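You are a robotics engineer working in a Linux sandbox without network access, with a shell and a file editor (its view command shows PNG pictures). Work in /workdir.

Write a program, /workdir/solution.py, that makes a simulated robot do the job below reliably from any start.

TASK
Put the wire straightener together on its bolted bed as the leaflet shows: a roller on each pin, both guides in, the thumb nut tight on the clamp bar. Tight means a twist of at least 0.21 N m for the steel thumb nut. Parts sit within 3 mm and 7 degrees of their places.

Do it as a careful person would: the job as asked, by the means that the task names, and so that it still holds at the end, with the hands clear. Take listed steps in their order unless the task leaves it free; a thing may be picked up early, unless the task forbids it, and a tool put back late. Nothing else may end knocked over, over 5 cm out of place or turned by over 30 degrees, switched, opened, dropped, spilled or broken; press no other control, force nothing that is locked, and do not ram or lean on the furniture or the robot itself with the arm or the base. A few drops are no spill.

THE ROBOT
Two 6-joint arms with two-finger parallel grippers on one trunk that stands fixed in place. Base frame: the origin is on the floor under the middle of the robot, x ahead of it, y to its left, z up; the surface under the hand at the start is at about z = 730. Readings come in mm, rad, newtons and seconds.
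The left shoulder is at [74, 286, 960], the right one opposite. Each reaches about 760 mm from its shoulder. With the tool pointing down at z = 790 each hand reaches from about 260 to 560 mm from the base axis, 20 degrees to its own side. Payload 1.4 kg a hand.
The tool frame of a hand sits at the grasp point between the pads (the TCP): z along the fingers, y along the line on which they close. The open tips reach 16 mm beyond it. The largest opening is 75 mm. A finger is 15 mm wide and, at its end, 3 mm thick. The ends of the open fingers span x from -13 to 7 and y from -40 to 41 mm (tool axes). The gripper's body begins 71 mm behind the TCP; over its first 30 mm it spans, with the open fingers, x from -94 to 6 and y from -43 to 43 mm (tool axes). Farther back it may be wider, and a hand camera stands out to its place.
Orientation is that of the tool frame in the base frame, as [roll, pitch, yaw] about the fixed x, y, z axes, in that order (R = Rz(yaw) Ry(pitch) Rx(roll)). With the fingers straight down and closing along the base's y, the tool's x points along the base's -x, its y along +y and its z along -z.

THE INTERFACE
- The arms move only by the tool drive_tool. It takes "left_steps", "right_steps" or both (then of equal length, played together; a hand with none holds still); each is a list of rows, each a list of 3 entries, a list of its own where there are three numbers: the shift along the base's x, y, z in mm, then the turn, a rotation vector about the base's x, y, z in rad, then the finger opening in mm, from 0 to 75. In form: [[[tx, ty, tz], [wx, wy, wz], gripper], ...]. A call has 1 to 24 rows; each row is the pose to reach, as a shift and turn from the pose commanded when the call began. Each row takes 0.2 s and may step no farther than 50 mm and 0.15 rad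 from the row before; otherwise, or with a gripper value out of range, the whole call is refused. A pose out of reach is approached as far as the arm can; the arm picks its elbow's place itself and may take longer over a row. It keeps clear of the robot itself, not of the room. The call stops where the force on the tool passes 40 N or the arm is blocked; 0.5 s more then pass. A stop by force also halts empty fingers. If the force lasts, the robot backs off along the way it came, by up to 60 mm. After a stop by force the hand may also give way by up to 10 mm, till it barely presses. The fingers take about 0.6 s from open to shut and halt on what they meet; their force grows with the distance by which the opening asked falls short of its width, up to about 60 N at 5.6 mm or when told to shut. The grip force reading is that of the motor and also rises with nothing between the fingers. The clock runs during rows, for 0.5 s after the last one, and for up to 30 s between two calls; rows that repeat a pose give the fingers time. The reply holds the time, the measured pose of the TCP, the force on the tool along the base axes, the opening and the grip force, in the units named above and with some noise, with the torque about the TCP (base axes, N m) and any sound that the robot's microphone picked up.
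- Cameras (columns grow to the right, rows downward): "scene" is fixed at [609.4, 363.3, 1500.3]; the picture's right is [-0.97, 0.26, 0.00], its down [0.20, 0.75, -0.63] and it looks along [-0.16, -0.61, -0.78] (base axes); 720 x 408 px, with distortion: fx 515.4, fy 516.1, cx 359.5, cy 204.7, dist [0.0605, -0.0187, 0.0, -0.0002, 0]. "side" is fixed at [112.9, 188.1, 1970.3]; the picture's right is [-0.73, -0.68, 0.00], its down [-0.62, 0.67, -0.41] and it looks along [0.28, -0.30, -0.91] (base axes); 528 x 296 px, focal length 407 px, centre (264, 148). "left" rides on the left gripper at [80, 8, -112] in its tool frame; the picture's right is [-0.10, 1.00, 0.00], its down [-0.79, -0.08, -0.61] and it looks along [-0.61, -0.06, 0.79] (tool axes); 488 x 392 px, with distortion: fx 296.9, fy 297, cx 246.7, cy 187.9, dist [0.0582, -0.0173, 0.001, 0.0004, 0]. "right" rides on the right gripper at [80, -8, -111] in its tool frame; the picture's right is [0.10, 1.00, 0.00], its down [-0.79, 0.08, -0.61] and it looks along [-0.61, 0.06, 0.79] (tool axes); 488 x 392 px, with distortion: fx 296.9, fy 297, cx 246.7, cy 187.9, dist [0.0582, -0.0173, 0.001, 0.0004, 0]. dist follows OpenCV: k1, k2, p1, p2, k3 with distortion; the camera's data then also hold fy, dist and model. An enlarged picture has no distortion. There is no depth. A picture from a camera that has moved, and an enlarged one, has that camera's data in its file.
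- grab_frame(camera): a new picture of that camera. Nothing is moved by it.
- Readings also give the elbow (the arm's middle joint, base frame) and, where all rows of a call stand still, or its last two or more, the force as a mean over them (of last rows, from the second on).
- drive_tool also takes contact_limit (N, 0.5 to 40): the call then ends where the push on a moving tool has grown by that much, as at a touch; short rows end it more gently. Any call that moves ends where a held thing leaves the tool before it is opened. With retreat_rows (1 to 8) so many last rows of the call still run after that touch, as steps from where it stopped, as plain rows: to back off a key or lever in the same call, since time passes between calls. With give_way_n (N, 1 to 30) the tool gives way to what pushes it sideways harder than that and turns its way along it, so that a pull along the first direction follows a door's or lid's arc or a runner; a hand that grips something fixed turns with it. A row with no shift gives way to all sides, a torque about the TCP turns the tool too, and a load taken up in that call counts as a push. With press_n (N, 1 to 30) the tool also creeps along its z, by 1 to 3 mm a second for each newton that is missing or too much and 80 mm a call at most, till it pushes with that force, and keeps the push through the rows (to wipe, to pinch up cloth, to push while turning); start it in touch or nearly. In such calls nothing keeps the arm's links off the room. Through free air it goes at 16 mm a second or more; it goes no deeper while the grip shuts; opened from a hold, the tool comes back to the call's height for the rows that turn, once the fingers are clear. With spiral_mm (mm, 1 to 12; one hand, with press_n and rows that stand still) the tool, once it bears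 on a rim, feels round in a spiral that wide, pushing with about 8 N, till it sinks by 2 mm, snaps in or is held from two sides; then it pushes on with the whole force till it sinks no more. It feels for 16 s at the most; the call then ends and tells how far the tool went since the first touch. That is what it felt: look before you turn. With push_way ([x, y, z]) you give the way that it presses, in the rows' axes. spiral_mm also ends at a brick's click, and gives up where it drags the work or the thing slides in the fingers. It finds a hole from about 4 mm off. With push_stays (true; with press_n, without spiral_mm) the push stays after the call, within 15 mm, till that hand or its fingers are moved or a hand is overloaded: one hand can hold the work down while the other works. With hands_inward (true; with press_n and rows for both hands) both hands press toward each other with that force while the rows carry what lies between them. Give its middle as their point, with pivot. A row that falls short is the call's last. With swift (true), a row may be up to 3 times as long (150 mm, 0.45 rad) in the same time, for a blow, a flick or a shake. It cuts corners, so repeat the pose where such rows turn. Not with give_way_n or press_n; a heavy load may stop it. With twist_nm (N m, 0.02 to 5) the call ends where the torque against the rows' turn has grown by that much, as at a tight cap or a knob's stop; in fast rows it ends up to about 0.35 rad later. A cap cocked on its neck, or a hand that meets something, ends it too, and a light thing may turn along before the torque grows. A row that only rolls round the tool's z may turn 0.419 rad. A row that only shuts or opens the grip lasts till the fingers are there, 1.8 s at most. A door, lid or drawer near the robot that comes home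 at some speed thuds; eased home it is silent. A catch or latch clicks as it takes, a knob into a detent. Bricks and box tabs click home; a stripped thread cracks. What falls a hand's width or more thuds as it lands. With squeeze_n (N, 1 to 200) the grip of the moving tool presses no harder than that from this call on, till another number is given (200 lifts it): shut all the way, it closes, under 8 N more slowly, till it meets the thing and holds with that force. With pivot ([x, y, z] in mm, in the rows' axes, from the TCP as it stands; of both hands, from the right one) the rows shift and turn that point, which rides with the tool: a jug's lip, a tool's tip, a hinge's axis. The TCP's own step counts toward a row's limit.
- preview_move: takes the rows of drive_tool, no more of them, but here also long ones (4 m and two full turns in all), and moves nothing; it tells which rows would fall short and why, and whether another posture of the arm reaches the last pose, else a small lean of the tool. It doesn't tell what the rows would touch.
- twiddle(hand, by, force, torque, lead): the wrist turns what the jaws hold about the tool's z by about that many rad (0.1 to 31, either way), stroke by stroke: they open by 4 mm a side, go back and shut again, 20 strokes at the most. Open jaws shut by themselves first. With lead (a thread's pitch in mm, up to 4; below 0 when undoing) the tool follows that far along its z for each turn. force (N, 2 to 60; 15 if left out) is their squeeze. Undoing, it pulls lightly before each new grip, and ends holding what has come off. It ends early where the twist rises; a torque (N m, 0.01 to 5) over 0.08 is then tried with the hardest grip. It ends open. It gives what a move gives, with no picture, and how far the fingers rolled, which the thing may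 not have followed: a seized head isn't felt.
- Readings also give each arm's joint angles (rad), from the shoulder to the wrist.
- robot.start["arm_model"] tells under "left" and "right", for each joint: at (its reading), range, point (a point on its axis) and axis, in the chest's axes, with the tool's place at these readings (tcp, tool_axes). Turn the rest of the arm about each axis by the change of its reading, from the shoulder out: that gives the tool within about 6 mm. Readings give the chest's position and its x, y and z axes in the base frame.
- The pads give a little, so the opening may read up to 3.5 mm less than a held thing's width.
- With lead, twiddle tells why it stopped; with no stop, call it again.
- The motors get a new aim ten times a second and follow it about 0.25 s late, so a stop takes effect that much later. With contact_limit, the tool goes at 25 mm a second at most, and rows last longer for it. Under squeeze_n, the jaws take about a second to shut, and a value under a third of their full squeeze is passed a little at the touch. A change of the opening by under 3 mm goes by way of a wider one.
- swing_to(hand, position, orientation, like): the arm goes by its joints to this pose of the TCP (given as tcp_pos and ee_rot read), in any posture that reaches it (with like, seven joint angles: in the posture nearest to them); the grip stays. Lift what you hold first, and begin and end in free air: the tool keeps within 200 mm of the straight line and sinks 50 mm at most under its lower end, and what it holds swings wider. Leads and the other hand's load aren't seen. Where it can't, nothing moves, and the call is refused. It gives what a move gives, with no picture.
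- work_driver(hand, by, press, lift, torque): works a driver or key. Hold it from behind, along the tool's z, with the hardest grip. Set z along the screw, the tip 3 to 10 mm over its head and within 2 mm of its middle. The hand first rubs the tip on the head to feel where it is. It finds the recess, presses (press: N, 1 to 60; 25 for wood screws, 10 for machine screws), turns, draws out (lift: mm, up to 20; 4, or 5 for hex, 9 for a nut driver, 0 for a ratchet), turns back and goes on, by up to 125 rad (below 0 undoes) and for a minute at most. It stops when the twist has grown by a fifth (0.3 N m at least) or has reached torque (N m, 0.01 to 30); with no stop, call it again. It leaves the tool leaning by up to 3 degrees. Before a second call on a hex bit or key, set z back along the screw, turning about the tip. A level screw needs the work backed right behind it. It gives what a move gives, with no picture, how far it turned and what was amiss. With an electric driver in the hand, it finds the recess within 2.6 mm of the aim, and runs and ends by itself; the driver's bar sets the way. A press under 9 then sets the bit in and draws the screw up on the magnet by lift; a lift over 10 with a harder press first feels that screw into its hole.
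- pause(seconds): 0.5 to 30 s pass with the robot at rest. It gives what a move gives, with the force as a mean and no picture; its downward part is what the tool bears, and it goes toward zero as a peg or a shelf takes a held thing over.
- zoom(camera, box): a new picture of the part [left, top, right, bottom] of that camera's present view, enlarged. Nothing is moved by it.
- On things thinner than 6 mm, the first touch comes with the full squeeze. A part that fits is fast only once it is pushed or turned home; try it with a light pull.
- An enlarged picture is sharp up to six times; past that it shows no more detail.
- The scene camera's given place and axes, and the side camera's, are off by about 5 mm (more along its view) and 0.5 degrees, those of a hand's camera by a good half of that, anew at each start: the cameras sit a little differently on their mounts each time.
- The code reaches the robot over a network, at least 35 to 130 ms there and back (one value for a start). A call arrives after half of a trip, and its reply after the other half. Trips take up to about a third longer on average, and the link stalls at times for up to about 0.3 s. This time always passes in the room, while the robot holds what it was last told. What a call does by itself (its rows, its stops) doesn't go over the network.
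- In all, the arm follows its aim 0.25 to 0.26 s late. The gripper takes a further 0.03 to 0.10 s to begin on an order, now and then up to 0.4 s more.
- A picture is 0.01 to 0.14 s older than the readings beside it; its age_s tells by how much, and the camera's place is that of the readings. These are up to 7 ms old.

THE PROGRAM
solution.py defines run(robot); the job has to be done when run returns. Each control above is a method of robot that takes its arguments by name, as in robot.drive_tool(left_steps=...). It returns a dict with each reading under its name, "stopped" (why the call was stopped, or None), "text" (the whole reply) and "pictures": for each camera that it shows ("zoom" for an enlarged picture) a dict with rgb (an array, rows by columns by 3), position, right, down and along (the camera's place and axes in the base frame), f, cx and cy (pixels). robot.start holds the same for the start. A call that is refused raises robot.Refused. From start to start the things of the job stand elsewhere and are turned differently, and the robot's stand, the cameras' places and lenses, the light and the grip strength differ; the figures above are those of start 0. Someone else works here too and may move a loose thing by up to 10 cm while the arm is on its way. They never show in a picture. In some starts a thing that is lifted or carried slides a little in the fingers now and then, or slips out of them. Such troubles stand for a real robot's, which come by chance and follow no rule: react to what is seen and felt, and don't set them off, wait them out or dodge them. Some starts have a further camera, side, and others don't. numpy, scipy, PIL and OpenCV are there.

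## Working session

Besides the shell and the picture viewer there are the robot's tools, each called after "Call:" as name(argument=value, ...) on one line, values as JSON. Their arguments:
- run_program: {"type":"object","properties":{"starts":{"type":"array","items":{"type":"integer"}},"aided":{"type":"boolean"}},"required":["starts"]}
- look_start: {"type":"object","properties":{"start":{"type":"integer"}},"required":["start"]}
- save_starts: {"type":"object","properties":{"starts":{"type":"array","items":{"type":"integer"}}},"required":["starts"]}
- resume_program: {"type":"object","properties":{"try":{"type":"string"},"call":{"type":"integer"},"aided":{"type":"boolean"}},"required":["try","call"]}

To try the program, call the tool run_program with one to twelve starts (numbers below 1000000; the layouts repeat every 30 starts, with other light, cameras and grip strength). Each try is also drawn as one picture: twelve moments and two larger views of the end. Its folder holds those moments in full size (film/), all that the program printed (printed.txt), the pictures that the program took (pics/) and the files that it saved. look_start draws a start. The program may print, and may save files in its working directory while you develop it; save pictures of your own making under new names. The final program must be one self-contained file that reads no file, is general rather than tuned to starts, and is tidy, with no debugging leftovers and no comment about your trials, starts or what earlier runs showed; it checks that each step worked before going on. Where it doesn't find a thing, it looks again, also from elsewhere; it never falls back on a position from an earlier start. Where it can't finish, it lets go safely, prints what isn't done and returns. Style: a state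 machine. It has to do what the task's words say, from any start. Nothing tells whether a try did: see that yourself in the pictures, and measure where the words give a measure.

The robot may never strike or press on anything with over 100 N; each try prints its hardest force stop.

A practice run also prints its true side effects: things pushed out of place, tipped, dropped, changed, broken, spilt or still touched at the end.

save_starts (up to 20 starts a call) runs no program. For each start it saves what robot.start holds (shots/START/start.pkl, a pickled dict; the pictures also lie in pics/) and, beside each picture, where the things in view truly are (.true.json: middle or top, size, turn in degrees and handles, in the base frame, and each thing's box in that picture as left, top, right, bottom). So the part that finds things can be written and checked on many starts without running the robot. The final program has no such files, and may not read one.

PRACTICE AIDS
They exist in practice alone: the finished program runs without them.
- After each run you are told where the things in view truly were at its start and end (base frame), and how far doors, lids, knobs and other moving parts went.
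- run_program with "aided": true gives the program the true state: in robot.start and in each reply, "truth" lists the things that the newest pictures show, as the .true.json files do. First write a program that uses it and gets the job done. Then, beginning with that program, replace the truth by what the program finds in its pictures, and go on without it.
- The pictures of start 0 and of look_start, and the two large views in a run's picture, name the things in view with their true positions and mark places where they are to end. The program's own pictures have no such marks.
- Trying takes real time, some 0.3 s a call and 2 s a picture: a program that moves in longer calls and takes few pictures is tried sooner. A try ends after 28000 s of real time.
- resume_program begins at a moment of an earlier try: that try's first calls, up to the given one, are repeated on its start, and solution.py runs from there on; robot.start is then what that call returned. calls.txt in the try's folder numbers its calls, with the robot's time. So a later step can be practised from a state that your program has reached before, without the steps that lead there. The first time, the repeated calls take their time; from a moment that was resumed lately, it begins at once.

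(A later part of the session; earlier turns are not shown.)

Call:
run_program(starts=[77,78,79,80,81,82,83,84,85,86,99,129])

```text
start 77: the program ran to its end; ended at 1007 s after 667 calls; force stops 0; side effects: none; picture: runs/053_start77/film.png
truly, at the start (base frame, mm): slide block middle [334.0, 85.0, 738.0], turned -49.0 degrees; axle pin middle [362.0, -217.0, 763.0], turned -111.0 degrees; grooved roller middle [286.0, -200.0, 737.0], turned 5.0 degrees; axle pin middle [397.0, -231.0, 763.0], turned -111.0 degrees; grooved roller middle [615.0, -171.0, 737.0], turned -59.0 degrees; axle pin middle [433.0, -244.0, 763.0], turned -111.0 degrees; grooved roller middle [672.0, -317.0, 737.0], turned -105.0 degrees; axle pin middle [468.0, -258.0, 763.0], turned -111.0 degrees; grooved roller middle [240.0, -320.0, 737.0], turned 34.0 degrees; axle pin middle [504.0, -272.0, 763.0], turned -111.0 degrees; grooved roller middle [479.0, -429.0, 737.0], turned -82.0 degrees; wire guide middle [363.0, -70.0, 748.0], turned -88.0 degrees; wire guide middle [400.0, -47.0, 748.0], turned 125.0 degrees; clamp bar middle [339.0, -411.0, 736.0], turned 112.0 degrees; steel thumb nut middle [320.0, -110.0, 737.0], turned 19.0 degrees; pin rack middle [433.0, -244.0, 743.0], turned -111.0 degrees
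truly, at the end (base frame, mm): slide block middle [523.0, -70.0, 748.0], turned -90.0 degrees; axle pin middle [484.0, -18.0, 761.0], turned -102.0 degrees; grooved roller middle [514.0, -96.0, 763.0], turned -36.0 degrees; axle pin middle [484.0, -122.0, 761.0], turned -93.0 degrees; grooved roller middle [484.0, -70.0, 763.0], turned -59.0 degrees; axle pin middle [483.0, -70.0, 761.0], turned -95.0 degrees; grooved roller middle [483.0, -18.0, 763.0], turned -86.0 degrees; axle pin middle [514.0, -96.0, 761.0], turned -99.0 degrees; grooved roller middle [483.0, -122.0, 763.0], turned 142.0 degrees; axle pin middle [513.0, -44.0, 761.0], turned -88.0 degrees; grooved roller middle [513.0, -44.0, 763.0], turned -62.0 degrees; wire guide middle [499.0, 29.0, 758.0], turned -90.0 degrees; wire guide middle [498.0, -169.0, 758.0], turned 88.0 degrees; clamp bar middle [557.0, -70.0, 762.0], turned 90.0 degrees; steel thumb nut middle [558.0, -70.0, 775.0], turned 7.0 degrees; brown reel box inner wall middle [268.0, 480.0, 731.0], turned to -0.0 degrees (shut 90.0, open 0.0)
truly, parts that move: brown reel box right front ear turns from 90 (shut) to 0 (open) degrees: -0 at the start, -0 to -0 on the way, -0 at the end; brown reel box inner wall turns from 90 (shut) to 0 (open) degrees: -0 at the start, -0 to -0 on the way, -0 at the end
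Setback in LOCATE: the bed is not in sight
The thumb nut is tight, with a twist of 0.67 N m.

start 78: the program ran to its end; ended at 1023 s after 627 calls; force stops 0; side effects: none; picture: runs/053_start78/film.png
truly, at the start (base frame, mm): slide block middle [440.0, 83.0, 738.0], turned 136.0 degrees; axle pin middle [430.0, -220.0, 763.0], turned -96.0 degrees; grooved roller middle [731.0, -360.0, 737.0], turned 90.0 degrees; axle pin middle [468.0, -224.0, 763.0], turned -96.0 degrees; grooved roller middle [327.0, -305.0, 737.0], turned 86.0 degrees; axle pin middle [506.0, -228.0, 763.0], turned -96.0 degrees; grooved roller middle [378.0, -117.0, 737.0], turned 43.0 degrees; axle pin middle [544.0, -231.0, 763.0], turned -96.0 degrees; grooved roller middle [636.0, -294.0, 737.0], turned -173.0 degrees; axle pin middle [581.0, -235.0, 763.0], turned -96.0 degrees; grooved roller middle [675.0, -160.0, 737.0], turned -105.0 degrees; wire guide middle [617.0, 134.0, 748.0], turned -152.0 degrees; wire guide middle [311.0, -211.0, 748.0], turned 86.0 degrees; clamp bar middle [462.0, -424.0, 736.0], turned -92.0 degrees; steel thumb nut middle [369.0, -6.0, 737.0], turned 27.0 degrees; pin rack middle [506.0, -228.0, 743.0], turned -96.0 degrees
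truly, at the end (base frame, mm): slide block middle [572.0, -20.0, 748.0], turned -90.0 degrees; axle pin middle [534.0, 32.0, 761.0], turned -71.0 degrees; grooved roller middle [534.0, 32.0, 763.0], turned 119.0 degrees; axle pin middle [533.0, -72.0, 761.0], turned -83.0 degrees; grooved roller middle [534.0, -21.0, 763.0], turned 158.0 degrees; axle pin middle [534.0, -20.0, 761.0], turned -67.0 degrees; grooved roller middle [563.0, 6.0, 763.0], turned 42.0 degrees; axle pin middle [563.0, -46.0, 761.0], turned -83.0 degrees; grooved roller middle [564.0, -46.0, 763.0], turned -142.0 degrees; axle pin middle [563.0, 6.0, 761.0], turned -75.0 degrees; grooved roller middle [533.0, -72.0, 763.0], turned -84.0 degrees; wire guide middle [548.0, 79.0, 758.0], turned -88.0 degrees; wire guide middle [548.0, -119.0, 758.0], turned 90.0 degrees; clamp bar middle [607.0, -21.0, 762.0], turned 93.0 degrees; steel thumb nut middle [608.0, -20.0, 775.0], turned 49.0 degrees; brown reel box inner wall middle [318.0, 530.0, 731.0], turned to -0.0 degrees (shut 90.0, open 0.0)
truly, parts that move: brown reel box inner wall turns from 90 (shut) to 0 (open) degrees: -0 at the start, -0 to -0 on the way, -0 at the end; brown reel box right front ear turns from 90 (shut) to 0 (open) degrees: -0 at the start, -0 to -0 on the way, -0 at the end; brown reel box front wall turns from 90 (shut) to 0 (open) degrees: -0 at the start, -0 to -0 on the way, -0 at the end
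The thumb nut is tight, with a twist of 0.61 N m.

start 79: the program ran to its end; ended at 1175 s after 708 calls; force stops 0; side effects: none; picture: runs/053_start79/film.png
truly, at the start (base frame, mm): slide block middle [294.0, 131.0, 738.0], turned 104.0 degrees; axle pin middle [288.0, -179.0, 763.0], turned -97.0 degrees; grooved roller middle [311.0, -358.0, 737.0], turned -59.0 degrees; axle pin middle [326.0, -184.0, 763.0], turned -97.0 degrees; grooved roller middle [585.0, -166.0, 737.0], turned -39.0 degrees; axle pin middle [364.0, -189.0, 763.0], turned -97.0 degrees; grooved roller middle [467.0, -320.0, 737.0], turned 75.0 degrees; axle pin middle [401.0, -194.0, 763.0], turned -97.0 degrees; grooved roller middle [219.0, -337.0, 737.0], turned 23.0 degrees; axle pin middle [439.0, -199.0, 763.0], turned -97.0 degrees; grooved roller middle [558.0, -316.0, 737.0], turned 116.0 degrees; wire guide middle [315.0, -127.0, 748.0], turned 126.0 degrees; wire guide middle [423.0, 121.0, 748.0], turned -55.0 degrees; clamp bar middle [299.0, 9.0, 736.0], turned -50.0 degrees; steel thumb nut middle [187.0, -264.0, 737.0], turned 109.0 degrees; pin rack middle [364.0, -189.0, 743.0], turned -97.0 degrees
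truly, at the end (base frame, mm): slide block middle [473.0, -20.0, 748.0], turned -90.0 degrees; axle pin middle [434.0, 32.0, 761.0], turned -134.0 degrees; grooved roller middle [433.0, -72.0, 763.0], turned 40.0 degrees; axle pin middle [433.0, -72.0, 761.0], turned -101.0 degrees; grooved roller middle [434.0, -21.0, 763.0], turned -56.0 degrees; axle pin middle [433.0, -20.0, 761.0], turned -82.0 degrees; grooved roller middle [463.0, 6.0, 763.0], turned 80.0 degrees; axle pin middle [464.0, -46.0, 761.0], turned -27.0 degrees; grooved roller middle [434.0, 31.0, 763.0], turned 162.0 degrees; axle pin middle [463.0, 7.0, 761.0], turned -76.0 degrees; grooved roller middle [464.0, -46.0, 763.0], turned 144.0 degrees; wire guide middle [448.0, -119.0, 758.0], turned 89.0 degrees; wire guide middle [448.0, 79.0, 758.0], turned -91.0 degrees; clamp bar middle [508.0, -20.0, 762.0], turned 90.0 degrees; steel thumb nut middle [508.0, -20.0, 775.0], turned -127.0 degrees; brown reel box inner wall middle [218.0, 530.0, 731.0], turned to -0.0 degrees (shut 90.0, open 0.0)
truly, parts that move: brown reel box inner wall turns from 90 (shut) to 0 (open) degrees: -0 at the start, -0 to -0 on the way, -0 at the end; brown reel box front wall turns from 90 (shut) to 0 (open) degrees: -0 at the start, -0 to -0 on the way, -0 at the end
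Setback in CARRY: the thumb nut slipped out
The thumb nut is tight, with a twist of 0.74 N m.
Setback in CARRY: the pin slipped out

start 80: the program ran to its end; ended at 1334 s after 758 calls; force stops 2, the hardest at 71 N; side effects: none; picture: runs/053_start80/film.png
truly, at the start (base frame, mm): slide block middle [366.0, -31.0, 738.0], turned 21.0 degrees; axle pin middle [466.0, -334.0, 763.0], turned -94.0 degrees; grooved roller middle [454.0, -461.0, 737.0], turned -104.0 degrees; axle pin middle [503.0, -337.0, 763.0], turned -94.0 degrees; grooved roller middle [371.0, -329.0, 737.0], turned 137.0 degrees; axle pin middle [541.0, -339.0, 763.0], turned -94.0 degrees; grooved roller middle [671.0, -203.0, 737.0], turned -64.0 degrees; axle pin middle [579.0, -342.0, 763.0], turned -94.0 degrees; grooved roller middle [579.0, -493.0, 737.0], turned 1.0 degrees; axle pin middle [617.0, -345.0, 763.0], turned -94.0 degrees; grooved roller middle [625.0, -428.0, 737.0], turned -177.0 degrees; wire guide middle [289.0, -372.0, 748.0], turned 88.0 degrees; wire guide middle [440.0, -124.0, 748.0], turned -151.0 degrees; clamp bar middle [459.0, -185.0, 736.0], turned 85.0 degrees; steel thumb nut middle [551.0, -415.0, 737.0], turned 15.0 degrees; copper reel middle [440.0, 195.0, 740.0], turned -90.0 degrees
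truly, at the end (base frame, mm): slide block middle [573.0, -120.0, 748.0], turned -90.0 degrees; axle pin middle [564.0, -94.0, 761.0], turned -68.0 degrees; grooved roller middle [564.0, -94.0, 763.0], turned -85.0 degrees; axle pin middle [564.0, -146.0, 761.0], turned -75.0 degrees; grooved roller middle [564.0, -146.0, 763.0], turned 156.0 degrees; axle pin middle [534.0, -120.0, 761.0], turned -70.0 degrees; grooved roller middle [534.0, -68.0, 763.0], turned -65.0 degrees; axle pin middle [533.0, -172.0, 761.0], turned -84.0 degrees; grooved roller middle [533.0, -172.0, 763.0], turned 18.0 degrees; axle pin middle [534.0, -68.0, 761.0], turned -70.0 degrees; grooved roller middle [533.0, -120.0, 763.0], turned -158.0 degrees; wire guide middle [548.0, -21.0, 758.0], turned 90.0 degrees; wire guide middle [549.0, -219.0, 758.0], turned -92.0 degrees; clamp bar middle [609.0, -121.0, 762.0], turned 90.0 degrees; steel thumb nut middle [608.0, -120.0, 775.0], turned -126.0 degrees; brown reel box inner wall middle [318.0, 430.0, 731.0], turned to -0.0 degrees (shut 90.0, open 0.0)
truly, parts that move: brown reel box inner wall turns from 90 (shut) to 0 (open) degrees: -0 at the start, -0 to -0 on the way, -0 at the end; brown reel box right front ear turns from 90 (shut) to 0 (open) degrees: -0 at the start, -0 to -0 on the way, -0 at the end; brown reel box left front ear turns from 90 (shut) to 0 (open) degrees: -0 at the start, -0 to -0 on the way, -0 at the end
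Setback in GRASP: stopped in row 6 (right hand): the held thing left the tool; the commanded pose is now the measured one
Setback in INSERT: stopped in row 6 (right hand): the force on the tool passed its limit at 71 N (the readings are from after the stop); the commanded pose is now the measured one
Setback in RECOVER: stopped in row 4 (right hand): the force on the tool passed its limit at 40 N (the readings are from after the stop); the commanded pose is now the measured one
Setback in GRASP: stopped in row 6 (right hand): the held thing left the tool; the commanded pose is now the measured one
Setback in GRASP: stopped in row 6 (right hand): the held thing left the tool; the commanded pose is now the measured one
Setback in CHECK: the thumb nut is not in its place
The thumb nut is tight, with a twist of 0.64 N m.
Setback in CARRY: the guide slipped out

start 81: the program ran to its end; ended at 1017 s after 660 calls; force stops 0; side effects: none; picture: runs/053_start81/film.png
truly, at the start (base frame, mm): slide block middle [426.0, 120.0, 738.0], turned -142.0 degrees; axle pin middle [352.0, -222.0, 763.0], turned -96.0 degrees; grooved roller middle [409.0, -135.0, 737.0], turned 59.0 degrees; axle pin middle [390.0, -226.0, 763.0], turned -96.0 degrees; grooved roller middle [262.0, -172.0, 737.0], turned -172.0 degrees; axle pin middle [428.0, -230.0, 763.0], turned -96.0 degrees; grooved roller middle [484.0, -325.0, 737.0], turned 170.0 degrees; axle pin middle [465.0, -234.0, 763.0], turned -96.0 degrees; grooved roller middle [549.0, -347.0, 737.0], turned -84.0 degrees; axle pin middle [503.0, -239.0, 763.0], turned -96.0 degrees; grooved roller middle [377.0, -367.0, 737.0], turned 95.0 degrees; wire guide middle [554.0, -283.0, 748.0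], turned -18.0 degrees; wire guide middle [387.0, -58.0, 748.0], turned 147.0 degrees; clamp bar middle [285.0, -299.0, 736.0], turned 20.0 degrees; steel thumb nut middle [280.0, -70.0, 737.0], turned -7.0 degrees; pin rack middle [428.0, -230.0, 743.0], turned -96.0 degrees
truly, at the end (base frame, mm): slide block middle [523.0, -71.0, 748.0], turned -90.0 degrees; axle pin middle [484.0, -18.0, 761.0], turned -78.0 degrees; grooved roller middle [514.0, -96.0, 763.0], turned 69.0 degrees; axle pin middle [484.0, -122.0, 761.0], turned -83.0 degrees; grooved roller middle [484.0, -18.0, 763.0], turned 108.0 degrees; axle pin middle [483.0, -70.0, 761.0], turned -73.0 degrees; grooved roller middle [484.0, -70.0, 763.0], turned 178.0 degrees; axle pin middle [514.0, -96.0, 761.0], turned -84.0 degrees; grooved roller middle [484.0, -122.0, 763.0], turned -64.0 degrees; axle pin middle [513.0, -45.0, 761.0], turned -64.0 degrees; grooved roller middle [513.0, -45.0, 763.0], turned 104.0 degrees; wire guide middle [498.0, 29.0, 758.0], turned 90.0 degrees; wire guide middle [498.0, -169.0, 758.0], turned 89.0 degrees; clamp bar middle [557.0, -70.0, 762.0], turned 90.0 degrees; steel thumb nut middle [558.0, -70.0, 775.0], turned -39.0 degrees; pin rack middle [428.0, -230.0, 743.0], turned -96.0 degrees
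The thumb nut is tight, with a twist of 0.65 N m.
Setback in CARRY: the roller slipped out

start 82: the program ran to its end; ended at 1036 s after 653 calls; force stops 0; side effects: none; picture: runs/053_start82/film.png
truly, at the start (base frame, mm): slide block middle [682.0, 181.0, 738.0], turned 103.0 degrees; axle pin middle [463.0, -193.0, 763.0], turned -89.0 degrees; grooved roller middle [497.0, -281.0, 737.0], turned 34.0 degrees; axle pin middle [501.0, -192.0, 763.0], turned -89.0 degrees; grooved roller middle [424.0, -368.0, 737.0], turned -155.0 degrees; axle pin middle [539.0, -192.0, 763.0], turned -89.0 degrees; grooved roller middle [393.0, -260.0, 737.0], turned 63.0 degrees; axle pin middle [577.0, -191.0, 763.0], turned -89.0 degrees; grooved roller middle [611.0, -360.0, 737.0], turned 54.0 degrees; axle pin middle [615.0, -191.0, 763.0], turned -89.0 degrees; grooved roller middle [316.0, -282.0, 737.0], turned -127.0 degrees; wire guide middle [383.0, -111.0, 748.0], turned -6.0 degrees; wire guide middle [428.0, -36.0, 748.0], turned 126.0 degrees; clamp bar middle [589.0, -285.0, 736.0], turned -41.0 degrees; steel thumb nut middle [444.0, 100.0, 737.0], turned -168.0 degrees; pin rack middle [539.0, -192.0, 743.0], turned -89.0 degrees
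truly, at the end (base frame, mm): slide block middle [573.0, -20.0, 748.0], turned -89.0 degrees; axle pin middle [563.0, 5.0, 761.0], turned -84.0 degrees; grooved roller middle [564.0, -46.0, 763.0], turned 53.0 degrees; axle pin middle [564.0, -47.0, 761.0], turned -80.0 degrees; grooved roller middle [533.0, -20.0, 763.0], turned -116.0 degrees; axle pin middle [533.0, -20.0, 761.0], turned -71.0 degrees; grooved roller middle [533.0, -73.0, 763.0], turned 81.0 degrees; axle pin middle [533.0, -72.0, 761.0], turned -82.0 degrees; grooved roller middle [563.0, 5.0, 763.0], turned 80.0 degrees; axle pin middle [533.0, 32.0, 761.0], turned -59.0 degrees; grooved roller middle [534.0, 32.0, 763.0], turned -167.0 degrees; wire guide middle [548.0, 79.0, 758.0], turned 90.0 degrees; wire guide middle [548.0, -119.0, 758.0], turned 90.0 degrees; clamp bar middle [609.0, -21.0, 762.0], turned -90.0 degrees; steel thumb nut middle [608.0, -20.0, 775.0], turned 160.0 degrees; brown reel box inner wall middle [318.0, 530.0, 731.0], turned to -0.0 degrees (shut 90.0, open 0.0)
truly, parts that move: brown reel box inner wall turns from 90 (shut) to 0 (open) degrees: -0 at the start, -0 to -0 on the way, -0 at the end; brown reel box front wall turns from 90 (shut) to 0 (open) degrees: -0 at the start, -0 to -0 on the way, -0 at the end
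The thumb nut is tight, with a twist of 0.67 N m.

start 83: the program ran to its end; ended at 1057 s after 707 calls; force stops 0; side effects: none; picture: runs/053_start83/film.png
truly, at the start (base frame, mm): slide block middle [321.0, -122.0, 738.0], turned 23.0 degrees; axle pin middle [456.0, -205.0, 763.0], turned -89.0 degrees; grooved roller middle [651.0, -137.0, 737.0], turned 7.0 degrees; axle pin middle [494.0, -204.0, 763.0], turned -89.0 degrees; grooved roller middle [394.0, -346.0, 737.0], turned 7.0 degrees; axle pin middle [531.0, -203.0, 763.0], turned -89.0 degrees; grooved roller middle [463.0, -387.0, 737.0], turned -7.0 degrees; axle pin middle [569.0, -202.0, 763.0], turned -89.0 degrees; grooved roller middle [578.0, -398.0, 737.0], turned -174.0 degrees; axle pin middle [607.0, -201.0, 763.0], turned -89.0 degrees; grooved roller middle [494.0, -319.0, 737.0], turned -76.0 degrees; wire guide middle [660.0, -234.0, 748.0], turned -148.0 degrees; wire guide middle [455.0, 31.0, 748.0], turned -32.0 degrees; clamp bar middle [468.0, -49.0, 736.0], turned 45.0 degrees; steel thumb nut middle [673.0, 10.0, 737.0], turned 150.0 degrees; pin rack middle [531.0, -203.0, 743.0], turned -89.0 degrees
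truly, at the end (base frame, mm): slide block middle [573.0, -21.0, 748.0], turned -90.0 degrees; axle pin middle [563.0, 5.0, 761.0], turned -66.0 degrees; grooved roller middle [533.0, 32.0, 763.0], turned 27.0 degrees; axle pin middle [563.0, -46.0, 761.0], turned -67.0 degrees; grooved roller middle [563.0, -47.0, 763.0], turned 46.0 degrees; axle pin middle [534.0, -20.0, 761.0], turned -65.0 degrees; grooved roller middle [563.0, 5.0, 763.0], turned 33.0 degrees; axle pin middle [533.0, -72.0, 761.0], turned -67.0 degrees; grooved roller middle [533.0, -72.0, 763.0], turned -144.0 degrees; axle pin middle [533.0, 32.0, 761.0], turned -54.0 degrees; grooved roller middle [534.0, -20.0, 763.0], turned -55.0 degrees; wire guide middle [549.0, 79.0, 758.0], turned -90.0 degrees; wire guide middle [548.0, -119.0, 758.0], turned -91.0 degrees; clamp bar middle [609.0, -20.0, 762.0], turned 92.0 degrees; steel thumb nut middle [608.0, -20.0, 775.0], turned 176.0 degrees; brown reel box inner wall middle [318.0, 530.0, 731.0], turned to -0.0 degrees (shut 90.0, open 0.0)
truly, parts that move: brown reel box inner wall turns from 90 (shut) to 0 (open) degrees: -0 at the start, -0 to -0 on the way, -0 at the end; brown reel box front wall turns from 90 (shut) to 0 (open) degrees: -0 at the start, -0 to -0 on the way, -0 at the end
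The thumb nut is tight, with a twist of 0.55 N m.

start 84: the program ran to its end; ended at 910 s after 588 calls; force stops 0; side effects: none; picture: runs/053_start84/film.png
truly, at the start (base frame, mm): slide block middle [460.0, 73.0, 738.0], turned 157.0 degrees; axle pin middle [376.0, -263.0, 763.0], turned -104.0 degrees; grooved roller middle [373.0, -111.0, 737.0], turned 64.0 degrees; axle pin middle [413.0, -273.0, 763.0], turned -104.0 degrees; grooved roller middle [644.0, -439.0, 737.0], turned -21.0 degrees; axle pin middle [450.0, -282.0, 763.0], turned -104.0 degrees; grooved roller middle [488.0, -181.0, 737.0], turned -147.0 degrees; axle pin middle [487.0, -292.0, 763.0], turned -104.0 degrees; grooved roller middle [729.0, -452.0, 737.0], turned 95.0 degrees; axle pin middle [524.0, -301.0, 763.0], turned -104.0 degrees; grooved roller middle [465.0, -455.0, 737.0], turned 42.0 degrees; wire guide middle [606.0, -339.0, 748.0], turned 84.0 degrees; wire guide middle [654.0, 9.0, 748.0], turned -91.0 degrees; clamp bar middle [460.0, -17.0, 736.0], turned 152.0 degrees; steel thumb nut middle [273.0, -199.0, 737.0], turned 153.0 degrees; pin rack middle [450.0, -282.0, 743.0], turned -104.0 degrees
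truly, at the end (base frame, mm): slide block middle [572.0, -120.0, 748.0], turned -90.0 degrees; axle pin middle [533.0, -68.0, 761.0], turned -78.0 degrees; grooved roller middle [563.0, -94.0, 763.0], turned 35.0 degrees; axle pin middle [533.0, -172.0, 761.0], turned -92.0 degrees; grooved roller middle [533.0, -173.0, 763.0], turned 20.0 degrees; axle pin middle [534.0, -120.0, 761.0], turned -87.0 degrees; grooved roller middle [533.0, -120.0, 763.0], turned -137.0 degrees; axle pin middle [563.0, -146.0, 761.0], turned -89.0 degrees; grooved roller middle [534.0, -68.0, 763.0], turned 114.0 degrees; axle pin middle [563.0, -94.0, 761.0], turned -72.0 degrees; grooved roller middle [563.0, -146.0, 763.0], turned 72.0 degrees; wire guide middle [548.0, -219.0, 758.0], turned 88.0 degrees; wire guide middle [549.0, -21.0, 758.0], turned -90.0 degrees; clamp bar middle [608.0, -121.0, 762.0], turned 91.0 degrees; steel thumb nut middle [608.0, -120.0, 775.0], turned 100.0 degrees; pin rack middle [450.0, -282.0, 743.0], turned -105.0 degrees
truly, parts that move: brown reel box right front ear turns from 90 (shut) to 0 (open) degrees: -0 at the start, -0 to -0 on the way, -0 at the end
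The thumb nut is tight, with a twist of 0.76 N m.

start 85: the program ran to its end; ended at 1111 s after 753 calls; force stops 0; side effects: none; picture: runs/053_start85/film.png
truly, at the start (base frame, mm): slide block middle [409.0, 47.0, 738.0], turned -22.0 degrees; axle pin middle [478.0, -169.0, 763.0], turned -105.0 degrees; grooved roller middle [497.0, -273.0, 737.0], turned -104.0 degrees; axle pin middle [515.0, -178.0, 763.0], turned -105.0 degrees; grooved roller middle [446.0, -70.0, 737.0], turned -163.0 degrees; axle pin middle [551.0, -188.0, 763.0], turned -105.0 degrees; grooved roller middle [367.0, -353.0, 737.0], turned -8.0 degrees; axle pin middle [588.0, -198.0, 763.0], turned -105.0 degrees; grooved roller middle [363.0, -186.0, 737.0], turned 82.0 degrees; axle pin middle [625.0, -208.0, 763.0], turned -105.0 degrees; grooved roller middle [430.0, -301.0, 737.0], turned 12.0 degrees; wire guide middle [645.0, 181.0, 748.0], turned -102.0 degrees; wire guide middle [575.0, 214.0, 748.0], turned -9.0 degrees; clamp bar middle [362.0, -97.0, 736.0], turned 141.0 degrees; steel thumb nut middle [655.0, -319.0, 737.0], turned -79.0 degrees; pin rack middle [551.0, -188.0, 743.0], turned -105.0 degrees
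truly, at the end (base frame, mm): slide block middle [573.0, -20.0, 748.0], turned -90.0 degrees; axle pin middle [533.0, -20.0, 761.0], turned -87.0 degrees; grooved roller middle [564.0, -45.0, 763.0], turned -82.0 degrees; axle pin middle [534.0, -72.0, 761.0], turned -89.0 degrees; grooved roller middle [533.0, -20.0, 763.0], turned 180.0 degrees; axle pin middle [564.0, -45.0, 761.0], turned -90.0 degrees; grooved roller middle [533.0, 32.0, 763.0], turned 52.0 degrees; axle pin middle [564.0, 7.0, 761.0], turned -81.0 degrees; grooved roller middle [534.0, -72.0, 763.0], turned 80.0 degrees; axle pin middle [533.0, 32.0, 761.0], turned -83.0 degrees; grooved roller middle [565.0, 7.0, 763.0], turned 23.0 degrees; wire guide middle [548.0, -119.0, 758.0], turned -91.0 degrees; wire guide middle [549.0, 79.0, 758.0], turned -90.0 degrees; clamp bar middle [608.0, -20.0, 762.0], turned 91.0 degrees; steel thumb nut middle [608.0, -20.0, 775.0], turned -60.0 degrees; brown reel box inner wall middle [318.0, 530.0, 731.0], turned to -0.0 degrees (shut 90.0, open 0.0)
truly, parts that move: brown reel box inner wall turns from 90 (shut) to 0 (open) degrees: -0 at the start, -0 to -0 on the way, -0 at the end; brown reel box front wall turns from 90 (shut) to 0 (open) degrees: -0 at the start, -0 to -0 on the way, -0 at the end
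The thumb nut is tight, with a twist of 0.78 N m.
Setback in GRASP: the roller is not where it was
Setback in CHECK: the guide is not in its place

start 86: the program ran to its end; ended at 977 s after 574 calls; force stops 0; side effects: none; picture: runs/053_start86/film.png
truly, at the start (base frame, mm): slide block middle [302.0, 175.0, 738.0], turned -146.0 degrees; axle pin middle [486.0, 50.0, 763.0], turned -36.0 degrees; grooved roller middle [474.0, 352.0, 737.0], turned 74.0 degrees; axle pin middle [509.0, 80.0, 763.0], turned -36.0 degrees; grooved roller middle [560.0, 6.0, 737.0], turned 12.0 degrees; axle pin middle [531.0, 111.0, 763.0], turned -36.0 degrees; grooved roller middle [676.0, 9.0, 737.0], turned 108.0 degrees; axle pin middle [553.0, 142.0, 763.0], turned -36.0 degrees; grooved roller middle [522.0, -67.0, 737.0], turned 168.0 degrees; axle pin middle [575.0, 173.0, 763.0], turned -36.0 degrees; grooved roller middle [401.0, 108.0, 737.0], turned -17.0 degrees; wire guide middle [634.0, 118.0, 748.0], turned -72.0 degrees; wire guide middle [425.0, -23.0, 748.0], turned -160.0 degrees; clamp bar middle [214.0, 226.0, 736.0], turned 179.0 degrees; steel thumb nut middle [606.0, -103.0, 737.0], turned 163.0 degrees; pin rack middle [531.0, 111.0, 743.0], turned -36.0 degrees
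truly, at the end (base frame, mm): slide block middle [419.0, 250.0, 748.0], turned -45.0 degrees; axle pin middle [394.0, 262.0, 761.0], turned -4.0 degrees; grooved roller middle [431.0, 226.0, 763.0], turned 45.0 degrees; axle pin middle [431.0, 226.0, 761.0], turned -24.0 degrees; grooved roller middle [391.0, 222.0, 763.0], turned 56.0 degrees; axle pin middle [391.0, 222.0, 761.0], turned -22.0 degrees; grooved roller middle [355.0, 259.0, 763.0], turned 161.0 degrees; axle pin middle [428.0, 185.0, 761.0], turned -33.0 degrees; grooved roller middle [428.0, 185.0, 763.0], turned 154.0 degrees; axle pin middle [355.0, 259.0, 761.0], turned -53.0 degrees; grooved roller middle [395.0, 262.0, 763.0], turned 8.0 degrees; wire guide middle [332.0, 302.0, 758.0], turned -45.0 degrees; wire guide middle [472.0, 162.0, 758.0], turned -45.0 degrees; clamp bar middle [444.0, 275.0, 762.0], turned 135.0 degrees; steel thumb nut middle [444.0, 275.0, 775.0], turned -145.0 degrees; brown reel box right back ear middle [103.0, 546.0, 731.0], turned to 0.0 degrees (shut 90.0, open 0.0)
truly, parts that move: brown reel box right side turns from 90 (shut) to 0 (open) degrees: 0 at the start, 0 to 0 on the way, 0 at the end; brown reel box right back ear turns from 90 (shut) to 0 (open) degrees: 0 at the start, 0 to 0 on the way, 0 at the end
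The thumb nut is tight, with a twist of 0.60 N m.
Setback in APPROACH: the roller is not where it was
Setback in APPROACH: stopped in row 4 (right hand): the arm was blocked; the commanded pose is now the measured one

start 99: the program ran to its end; ended at 968 s after 600 calls; force stops 0; side effects: none; picture: runs/053_start99/film.png
truly, at the start (base frame, mm): slide block middle [267.0, 68.0, 738.0], turned -159.0 degrees; axle pin middle [438.0, 26.0, 763.0], turned -43.0 degrees; grooved roller middle [648.0, -26.0, 737.0], turned -38.0 degrees; axle pin middle [464.0, 53.0, 763.0], turned -43.0 degrees; grooved roller middle [523.0, 19.0, 737.0], turned 55.0 degrees; axle pin middle [490.0, 81.0, 763.0], turned -43.0 degrees; grooved roller middle [684.0, 72.0, 737.0], turned -123.0 degrees; axle pin middle [516.0, 108.0, 763.0], turned -43.0 degrees; grooved roller middle [489.0, -45.0, 737.0], turned 82.0 degrees; axle pin middle [542.0, 136.0, 763.0], turned -43.0 degrees; grooved roller middle [312.0, -14.0, 737.0], turned 118.0 degrees; wire guide middle [399.0, 115.0, 748.0], turned -115.0 degrees; wire guide middle [621.0, 101.0, 748.0], turned 108.0 degrees; clamp bar middle [586.0, -67.0, 736.0], turned -173.0 degrees; steel thumb nut middle [270.0, 237.0, 737.0], turned -95.0 degrees; pin rack middle [490.0, 81.0, 743.0], turned -43.0 degrees
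truly, at the end (base frame, mm): slide block middle [419.0, 249.0, 748.0], turned -45.0 degrees; axle pin middle [394.0, 261.0, 761.0], turned -6.0 degrees; grooved roller middle [429.0, 185.0, 763.0], turned -9.0 degrees; axle pin middle [431.0, 224.0, 761.0], turned -24.0 degrees; grooved roller middle [431.0, 225.0, 763.0], turned 46.0 degrees; axle pin middle [391.0, 222.0, 761.0], turned -21.0 degrees; grooved roller middle [355.0, 259.0, 763.0], turned 178.0 degrees; axle pin middle [428.0, 185.0, 761.0], turned -36.0 degrees; grooved roller middle [391.0, 222.0, 763.0], turned 83.0 degrees; axle pin middle [355.0, 259.0, 761.0], turned -44.0 degrees; grooved roller middle [394.0, 261.0, 763.0], turned 177.0 degrees; wire guide middle [472.0, 162.0, 758.0], turned -45.0 degrees; wire guide middle [332.0, 303.0, 758.0], turned 135.0 degrees; clamp bar middle [444.0, 275.0, 762.0], turned 134.0 degrees; steel thumb nut middle [444.0, 274.0, 775.0], turned 51.0 degrees; brown reel box right side middle [39.0, 481.0, 731.0], turned to 0.0 degrees (shut 90.0, open 0.0)
truly, parts that move: brown reel box right side turns from 90 (shut) to 0 (open) degrees: 0 at the start, 0 to 0 on the way, 0 at the end
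The thumb nut is tight, with a twist of 0.72 N m.
Setback in GRASP: the hand does not get down to the guide

start 129: the program ran to its end; ended at 1234 s after 673 calls; force stops 0; side effects: none; picture: runs/053_start129/film.png
truly, at the start (base frame, mm): slide block middle [267.0, 68.0, 738.0], turned -159.0 degrees; axle pin middle [438.0, 26.0, 763.0], turned -43.0 degrees; grooved roller middle [648.0, -26.0, 737.0], turned -38.0 degrees; axle pin middle [464.0, 53.0, 763.0], turned -43.0 degrees; grooved roller middle [523.0, 19.0, 737.0], turned 55.0 degrees; axle pin middle [490.0, 81.0, 763.0], turned -43.0 degrees; grooved roller middle [684.0, 72.0, 737.0], turned -123.0 degrees; axle pin middle [516.0, 108.0, 763.0], turned -43.0 degrees; grooved roller middle [489.0, -45.0, 737.0], turned 82.0 degrees; axle pin middle [542.0, 136.0, 763.0], turned -43.0 degrees; grooved roller middle [312.0, -14.0, 737.0], turned 118.0 degrees; wire guide middle [399.0, 115.0, 748.0], turned -115.0 degrees; wire guide middle [621.0, 101.0, 748.0], turned 108.0 degrees; clamp bar middle [586.0, -67.0, 736.0], turned -173.0 degrees; steel thumb nut middle [270.0, 237.0, 737.0], turned -95.0 degrees; pin rack middle [490.0, 81.0, 743.0], turned -43.0 degrees
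truly, at the end (base frame, mm): slide block middle [419.0, 249.0, 748.0], turned -45.0 degrees; axle pin middle [355.0, 258.0, 761.0], turned -13.0 degrees; grooved roller middle [428.0, 185.0, 763.0], turned -10.0 degrees; axle pin middle [394.0, 261.0, 761.0], turned -11.0 degrees; grooved roller middle [431.0, 225.0, 763.0], turned 45.0 degrees; axle pin middle [431.0, 225.0, 761.0], turned -27.0 degrees; grooved roller middle [355.0, 259.0, 763.0], turned 178.0 degrees; axle pin middle [392.0, 222.0, 761.0], turned -37.0 degrees; grooved roller middle [392.0, 222.0, 763.0], turned 91.0 degrees; axle pin middle [428.0, 185.0, 761.0], turned -39.0 degrees; grooved roller middle [394.0, 262.0, 763.0], turned 176.0 degrees; wire guide middle [472.0, 163.0, 758.0], turned -45.0 degrees; wire guide middle [332.0, 303.0, 758.0], turned 135.0 degrees; clamp bar middle [444.0, 275.0, 762.0], turned 135.0 degrees; steel thumb nut middle [444.0, 274.0, 775.0], turned -24.0 degrees; brown reel box right side middle [39.0, 481.0, 731.0], turned to 0.0 degrees (shut 90.0, open 0.0)
truly, parts that move: brown reel box right side turns from 90 (shut) to 0 (open) degrees: 0 at the start, 0 to 0 on the way, 0 at the end; brown reel box right back ear turns from 90 (shut) to 0 (open) degrees: 0 at the start, 0 to 0 on the way, 0 at the end
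Setback in CARRY: the thumb nut slipped out
The thumb nut is tight, with a twist of 0.55 N m.
```

```bash
cd /workdir; sed -n 603,905p src/p7_job.py
```

```text
            return pick_choices(self.arms, thing, self.obstacles(thing, *without), rough=True)

        others = [other for other in self.loose
                  if other.kind in PARTS and not other.top_unknown and other not in things]
        hemmed_in = [thing for thing in things if not takable(thing)]
        for thing, radius in itertools.product(hemmed_in, (60, 120, 200)):
            near = [other for other in others if norm(other.at - thing.at) < radius]
            if near and takable(thing, *near):
                culprits = [other for other in near if takable(thing, other)]
                return self.stopovers_for(culprits or near)
        return []

    # ---- the states: taking a part

    def approach(self):
        """Brings the hand over the part and finds the part with the hand's camera."""
        arm, thing = self.plan.arm, self.plan.thing
        tool = thing.pose @ self.plan.grip
        back = (CARRY_HEIGHT - apply(tool, FINGERTIP)[:, 2].min()) / -tool[2, 2]
        back *= 1 if tool[2, 0] < 0.2 else 0.5
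        self.bring(arm, tool @ shift(0, 0, -back), self.plan.width + PICK_ROOM)
        before = thing.pose
        self.sight_thing(arm, thing, 14)
        change = between(before, thing.pose)
        if norm(change[:2]) > 8 or norm(change[3:]) > 12 * DEG:
            self.setbacks[self.next_seat] += 0.3
            thing.pose = shift(0, 0, -change[2]) @ thing.pose
            return State.CHOOSE
        return State.GRASP

    def grasp(self):
        """Looks again from just above the part, takes it and lifts it."""
        arm, thing, grip = self.plan.arm, self.plan.thing, self.plan.grip
        bite = thing.corners[:, 2].max() - apply(thing.pose @ grip, FINGERTIP)[:, 2].min()
        arm.glide(shift(0, 0, bite + 6) @ thing.pose @ grip, 20)
        self.sight_thing(arm, thing, 5)
        tool = thing.pose @ grip
        arm.settle(shift(0, 0, bite + 2) @ tool, apply(tool, PINCH), 1.8)
        arm.settle(tool, apply(tool, PINCH), 1.3, 8, 2)
        if apply(arm.tool, PINCH)[2] > apply(tool, PINCH)[2] + 5:
            self.loose.remove(thing)
            raise Setback(f"the hand does not get down to the {thing.kind.name}")
        self.taken_with, self.hold = arm.tool, inv(arm.tool) @ thing.pose
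        self.hold = shift(0, -self.hold[1, 3], 0) @ self.hold
        arm.set_fingers(0, squeeze_n=60)
        self.loose.remove(thing)
        if not self.holding(arm):
            raise Setback(f"the fingers missed the {thing.kind.name}")
        arm.load = apply(self.hold, thing.kind.corners)
        if thing.kind is PIN:
            arm.glide(shift(0, 0, 18) @ tool, 5, 0, False)
        arm.glide(arm.clear(tool, self.room), 20, 0)
        return State.CARRY

    def carry(self):
        """Takes the part over its seat or its stopover."""
        arm, seat = self.plan.arm, self.plan.seat
        if not self.holding(arm):
            raise Setback(f"the {seat.kind.name} slipped out")
        if seat.kind is NUT and seat in self.seats:
            _, wound_back = self.sweep(arm, self.plan.goal, self.plan.grip, 3)
            self.plan.goal = self.plan.goal @ about(Z, wound_back)
        arm.travel(self.goal_tool(0), self.room)
        if seat not in self.seats:
            return State.SET_DOWN
        self.sight_bed(arm)
        self.touch = None
        self.probe = Search({BLOCK: (0.7, 6), ROLLER: 0.6}.get(seat.kind, 1.2))
        return State.INSERT

    def set_down(self):
        """Sets the part down on the table, to take it again with another grip."""
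        arm, thing = self.plan.arm, self.plan.thing
        self.sight_hold(arm)
        if self.hold_changed():
            return self.replan(None)
        arm.glide(self.goal_tool(-8), 20)
        arm.trace([self.goal_tool(-8), self.goal_tool(3)])
        thing.pose = self.plan.seat.pose
        self.setbacks[self.next_seat] += 1
        if thing.kind is BLOCK and not upright(thing.pose):
            return State.TOPPLE
        self.loose.append(thing)
        self.let_go(arm, self.plan.width + 2 * RELEASE_ROOM, thing.kind.bite + 6)
        return State.CHOOSE if self.setbacks[self.next_seat] <= MOST_SETBACKS else State.FINISH

    def topple(self):
        """Leans the slide block, which stands on its long side, so that it falls flat."""
        arm, block = self.plan.arm, self.plan.thing
        start, foot = self.goal_tool(1), block.at * (1, 1, 0)

        def leant(axis, angle):
            return turning(axis, angle, foot + np.cross(axis, Z) * BLOCK.size[2] / 2)

        axes = [block.pose[:3, 0], -block.pose[:3, 0]]
        ends = np.array([leant(axis, 35) @ start for axis in axes])
        best = effort(arm, ends, self.plan.width + RELEASE_ROOM, self.obstacles()).argmin()
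        arm.trace([start, ends[best]], 4)
        arm.set_fingers(self.plan.width + RELEASE_ROOM)
        arm.load = np.empty((0, 3))
        arm.glide(ends[best] @ shift(0, 0, -35), 6)
        self.let_go(arm, arm.opening, 10)
        fallen = leant(axes[best], 90) @ block.pose
        self.leads = [Thing(BLOCK, fallen, 0.5, fallen[:3, 3] + 200 * Z)]
        return State.CHOOSE

    # ---- the states: fitting a part

    def insert(self):
        """Lines the part up above its seat and tries whether it goes in."""
        arm, seat = self.plan.arm, self.plan.seat
        self.sight_hold(arm)
        if self.hold_changed():
            arm.glide(arm.clear(arm.tool, self.room), 20)
            return self.replan(seat)
        if self.touch is None:
            self.draw_hold_nearer(arm, self.farness[arm, seat.kind])
        else:
            self.learn_from_miss(arm)
        if self.probe.misses >= MOST_MISSES:
            raise Setback(f"the {seat.kind.name} does not go in")
        arm.glide(self.goal_tool(-13), 12)
        view = self.sight_bed(arm)
        if seat.host:
            self.sight_host(view, seat)
        if arm.links_for(self.goal_tool(0))[1] > LONGEST_SPAN:
            raise Setback(f"the {seat.kind.name}'s place is out of this hand's reach")
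        aim = self.probe.aim
        arm.glide(self.goal_tool(-8, aim), 4)
        arm.glide(self.goal_tool(-3, aim), 4)
        arm.trace([self.goal_tool(-3, aim), self.goal_tool(7.5, aim)])
        depth, needed = self.sight_depth(arm), 2.5
        if 2 < depth < 4.8 and seat.kind is not NUT:
            arm.trace([self.goal_tool(7.5, aim), self.goal_tool(11.5, aim)])
            depth, needed = self.sight_depth(arm), depth + 1.5
        elif depth <= needed and seat.kind is BLOCK:
            depth = self.slide_across(arm, aim)
        if depth > needed:
            return {BAR: State.LOWER_BAR, NUT: State.THREAD}.get(seat.kind, State.LOWER)
        arm.glide(self.goal_tool(-14, aim), 8)
        return State.INSERT

    def slide_across(self, arm, aim):
        """Slides the block over the rim on which it stands, toward its slot. Gives its depth."""
        touch = self.touch
        off = (self.lower_end(touch) - self.plan.seat.mouth)[0]
        across = aim - X[:2] * (off + 2 * np.sign(off))
        arm.trace([self.goal_tool(7.5, aim), self.goal_tool(4, aim), self.goal_tool(4, across),
                   self.goal_tool(7.5, across)], 1)
        depth, self.touch = self.sight_depth(arm), touch
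        return depth

    def lower(self):
        """Takes the part on down, and sees that it has gone along."""
        arm, seat = self.plan.arm, self.plan.seat
        aside = self.eased_aside(arm)
        arm.trace([self.goal_tool(7, aside), self.goal_tool(seat.depth + 2.5, aside)], 3)
        if self.sight_depth(arm) > seat.depth / 2 + 1:
            return State.RELEASE
        arm.glide(self.goal_tool(-14, aside), 4)
        return State.INSERT

    def lower_bar(self):
        """Takes the bar down the stud, and turns it a little where it comes to rest on a lug."""
        arm = self.plan.arm
        aside, stud = self.eased_aside(arm), self.plan.seat.mouth

        def turned(angle, depth):
            return turning(Z, angle, stud) @ self.goal_tool(depth, aside)

        last = turned(0, 7)
        for angle in (0, 2.5, -2.5, 5, -5):
            arm.trace([last, turned(angle, 17), turned(angle, 26.5)], 3)
            last = turned(angle, 26.5)
            if self.sight_depth(arm) > 21.3:
                arm.trace([last, turned(0, 27.5)])
                return State.RELEASE
        raise Setback("the clamp bar does not go between the lugs")

    def thread(self):
        """Starts the nut on the stud's thread."""
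        arm = self.plan.arm
        grip = inv(self.hold)
        pose = self.goal_tool(8.5, self.eased_aside(arm)) @ self.hold
        arm.trace([arm.tool, pose @ grip])
        self.swing(arm, pose, grip, 0, self.sweep(arm, pose, grip)[0], shut=True)
        return State.RELEASE

    def release(self):
        """Lets go of the part in its seat and draws the hand back."""
        seat, thing = self.plan.seat, self.plan.thing
        if not self.holding(self.plan.arm):
            raise Setback(f"the {seat.kind.name} slipped out")
        seat.thing, thing.pose = thing, seat.place
        self.let_go(self.plan.arm, self.plan.width + RELEASE_ROOM, seat.kind.bite + 4)
        return State.CHECK

    def check(self):
        """Looks whether the part sits in its place."""
        arm, seat, thing = self.plan.arm, self.plan.seat, self.plan.seat.thing
        found = self.examine(arm, seat)
        off = between(seat.place, found.pose)
        if seated(seat, found):
            if seat.kind is NUT:
                thing.pose = shift(STUD, found.pose[2, 3])
            seat.checked = True
            for each in self.arms:
                each.shunned = []
            return State.CHOOSE
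        if found.support > 0.4 and seat.kind is BLOCK and abs(off[0]) < 2 and off[2] < 8 \
                and self.setbacks[seat] < MOST_SETBACKS:
            self.setbacks[seat] += 0.5
            thing.pose = found.pose
            return State.SHOVE
        seat.thing = None
        if found.support < 0.5:
            raise Setback(f"the {seat.kind.name} is not in its place")
        self.note_setback()
        thing.pose = found.pose
        self.loose.append(thing)
        return State.CHOOSE

    def shove(self):
        """With shut fingers, pushes the block off the end guide on which one end of it rests."""
        seat, block = self.plan.seat, self.plan.seat.thing
        downhill = Y * np.sign(block.pose[1, 2])
        tools = facing(*np.array(list(itertools.product(AZIMUTHS, TILTS))).T)
        fingers = np.einsum("nij,pj->npi", tools[:, :3, :3], hand_points(0))
        fingers[..., 2] -= fingers[..., 2].min(1, keepdims=True)
        lead = (fingers @ downhill).max(1, where=fingers[..., 2] < 12, initial=-99)
        tools[:, :3, 3] = seat.pose[:3, 3] - downhill * (BLOCK.size[0] / 2 + lead[:, None])
        tools[:, 0, 3] -= tools[:, 0, :3] @ FINGERTIP[:2].mean(0)
        tools[:, 2, 3] = END_GUIDE_TOP + 4.5 - (tools[:, 2, :3] @ FINGERTIP.T).min(1)
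        starts = shift(downhill * (block.at @ downhill - 9)) @ tools
        ends = shift(downhill * 11) @ tools
        costs = np.array([effort(arm, starts, 0, self.obstacles(), 20) + strain(arm, ends)
                          + 2 * (arm is not self.plan.arm) for arm in self.arms])
        if np.isinf(costs.min()):
            raise Setback("the slide block rests on an end guide")
        which, best = np.unravel_index(costs.argmin(), costs.shape)
        arm, start, end = self.arms[which], starts[best], ends[best]
        self.plan.arm = arm
        self.bring(arm, start, 0.0)
        arm.glide(shift(0, 0, 22) @ start)
        self.sight_bed(arm)
        arm.settle(start, apply(start, PINCH), 1.5, 6, 2)
        arm.trace([start, end])
        arm.trace([end, shift(downhill * -8) @ tools[best]], 4)
        block.pose = seat.place
        self.let_go(arm, 0, 15)
        arm.set_fingers(75)
        return State.CHECK

    # ---- the states: the thumb nut

    def sweep(self, arm, pose, grip, limit=7):
        """The least and the most that the nut can be turned from a pose with one grip on it,
        within a limit to the effort."""
        turns = np.arange(-140, 141, 5) * DEG
        solids = self.obstacles(next(seat.thing for seat in self.seats if seat.kind is NUT))
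        cost = effort(arm, pose @ about(Z, turns) @ grip, NUT_OPENING + 3, solids, 8)
        blocked, best = np.r_[-1, np.flatnonzero(cost > limit), len(turns)], cost.argmin()
        if cost[best] > limit:
            return 0.0, 0.0
        return turns[blocked[blocked < best].max() + 1], turns[blocked[blocked > best].min() - 1]

    def swing(self, arm, pose, grip, start, end, shut):
        """Takes the hand round the stud from one turn to another; if shut, down the thread too.
        Gives the twist with which the nut bears against that."""
        rows = rows_needed(np.r_[0, 0, 0, Z * (end - start)], 1, 0.14)
        turns = start + (end - start) * eased(rows)
        arm.follow([shift(0, 0, shut * THREAD_PITCH * (turn - start) / (2 * np.pi))
                    @ pose @ about(Z, turn) @ grip for turn in turns], 2 if shut else 1, not shut)
        force = self.room.base[:3, :3] @ arm.reply[arm.side + "_wrist_force"]
        lever = (arm.tool[:3, 3] - pose[:3, 3]) / 1000
        return arm.reply[arm.side + "_moment"][2] + np.cross(lever, force)[2]

    def widest_sweep(self, seat):
        """The arm and the grip that turn the nut the farthest in a stroke, and that stroke."""
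        found = []
        tools = next(grips(Thing(NUT, seat.pose)))[1][:len(TILTS)]
        for arm, (tool, tilt) in itertools.product(self.arms, zip(tools, TILTS)):
            grip = about(Z, arm.bearing(seat.mouth)) @ inv(seat.pose) @ tool
            low, high = self.sweep(arm, seat.pose, grip)
            merit = high - low - 2 * abs(tilt) + 30 * DEG * (arm is self.plan.arm)
            merit -= 90 * DEG * self.tightenings[arm]
            found.append((merit if high > low else -np.inf, arm, grip, low, high))
        return max(found, key=lambda sweep: sweep[0])[1:]

    def tighten(self):
        """Runs the nut down stroke by stroke, and at the end by short steps until it is tight."""
        seat = self.next_seat
        nut, seat.checked = seat.thing, False
        arm, grip, low, high = self.widest_sweep(seat)
        self.plan = Plan(0, arm, NUT.size[0], grip, seat.pose, nut, seat)
        self.tightenings[arm] += 1
        self.bring(arm, nut.pose @ about(Z, high) @ grip, NUT_OPENING)
        arm.glide(shift(0, 0, 16) @ nut.pose @ about(Z, high) @ grip)
        self.sight_bed(arm)
        arm.settle(nut.pose @ about(Z, high) @ grip, nut.at, 2)
        drop, twists, rise = THREAD_PITCH * (high - low) / (2 * np.pi), [0.08], 0
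        for stroke in range(int(14 / max(drop, 0.1))):
            if stroke % 3 == 0:
```

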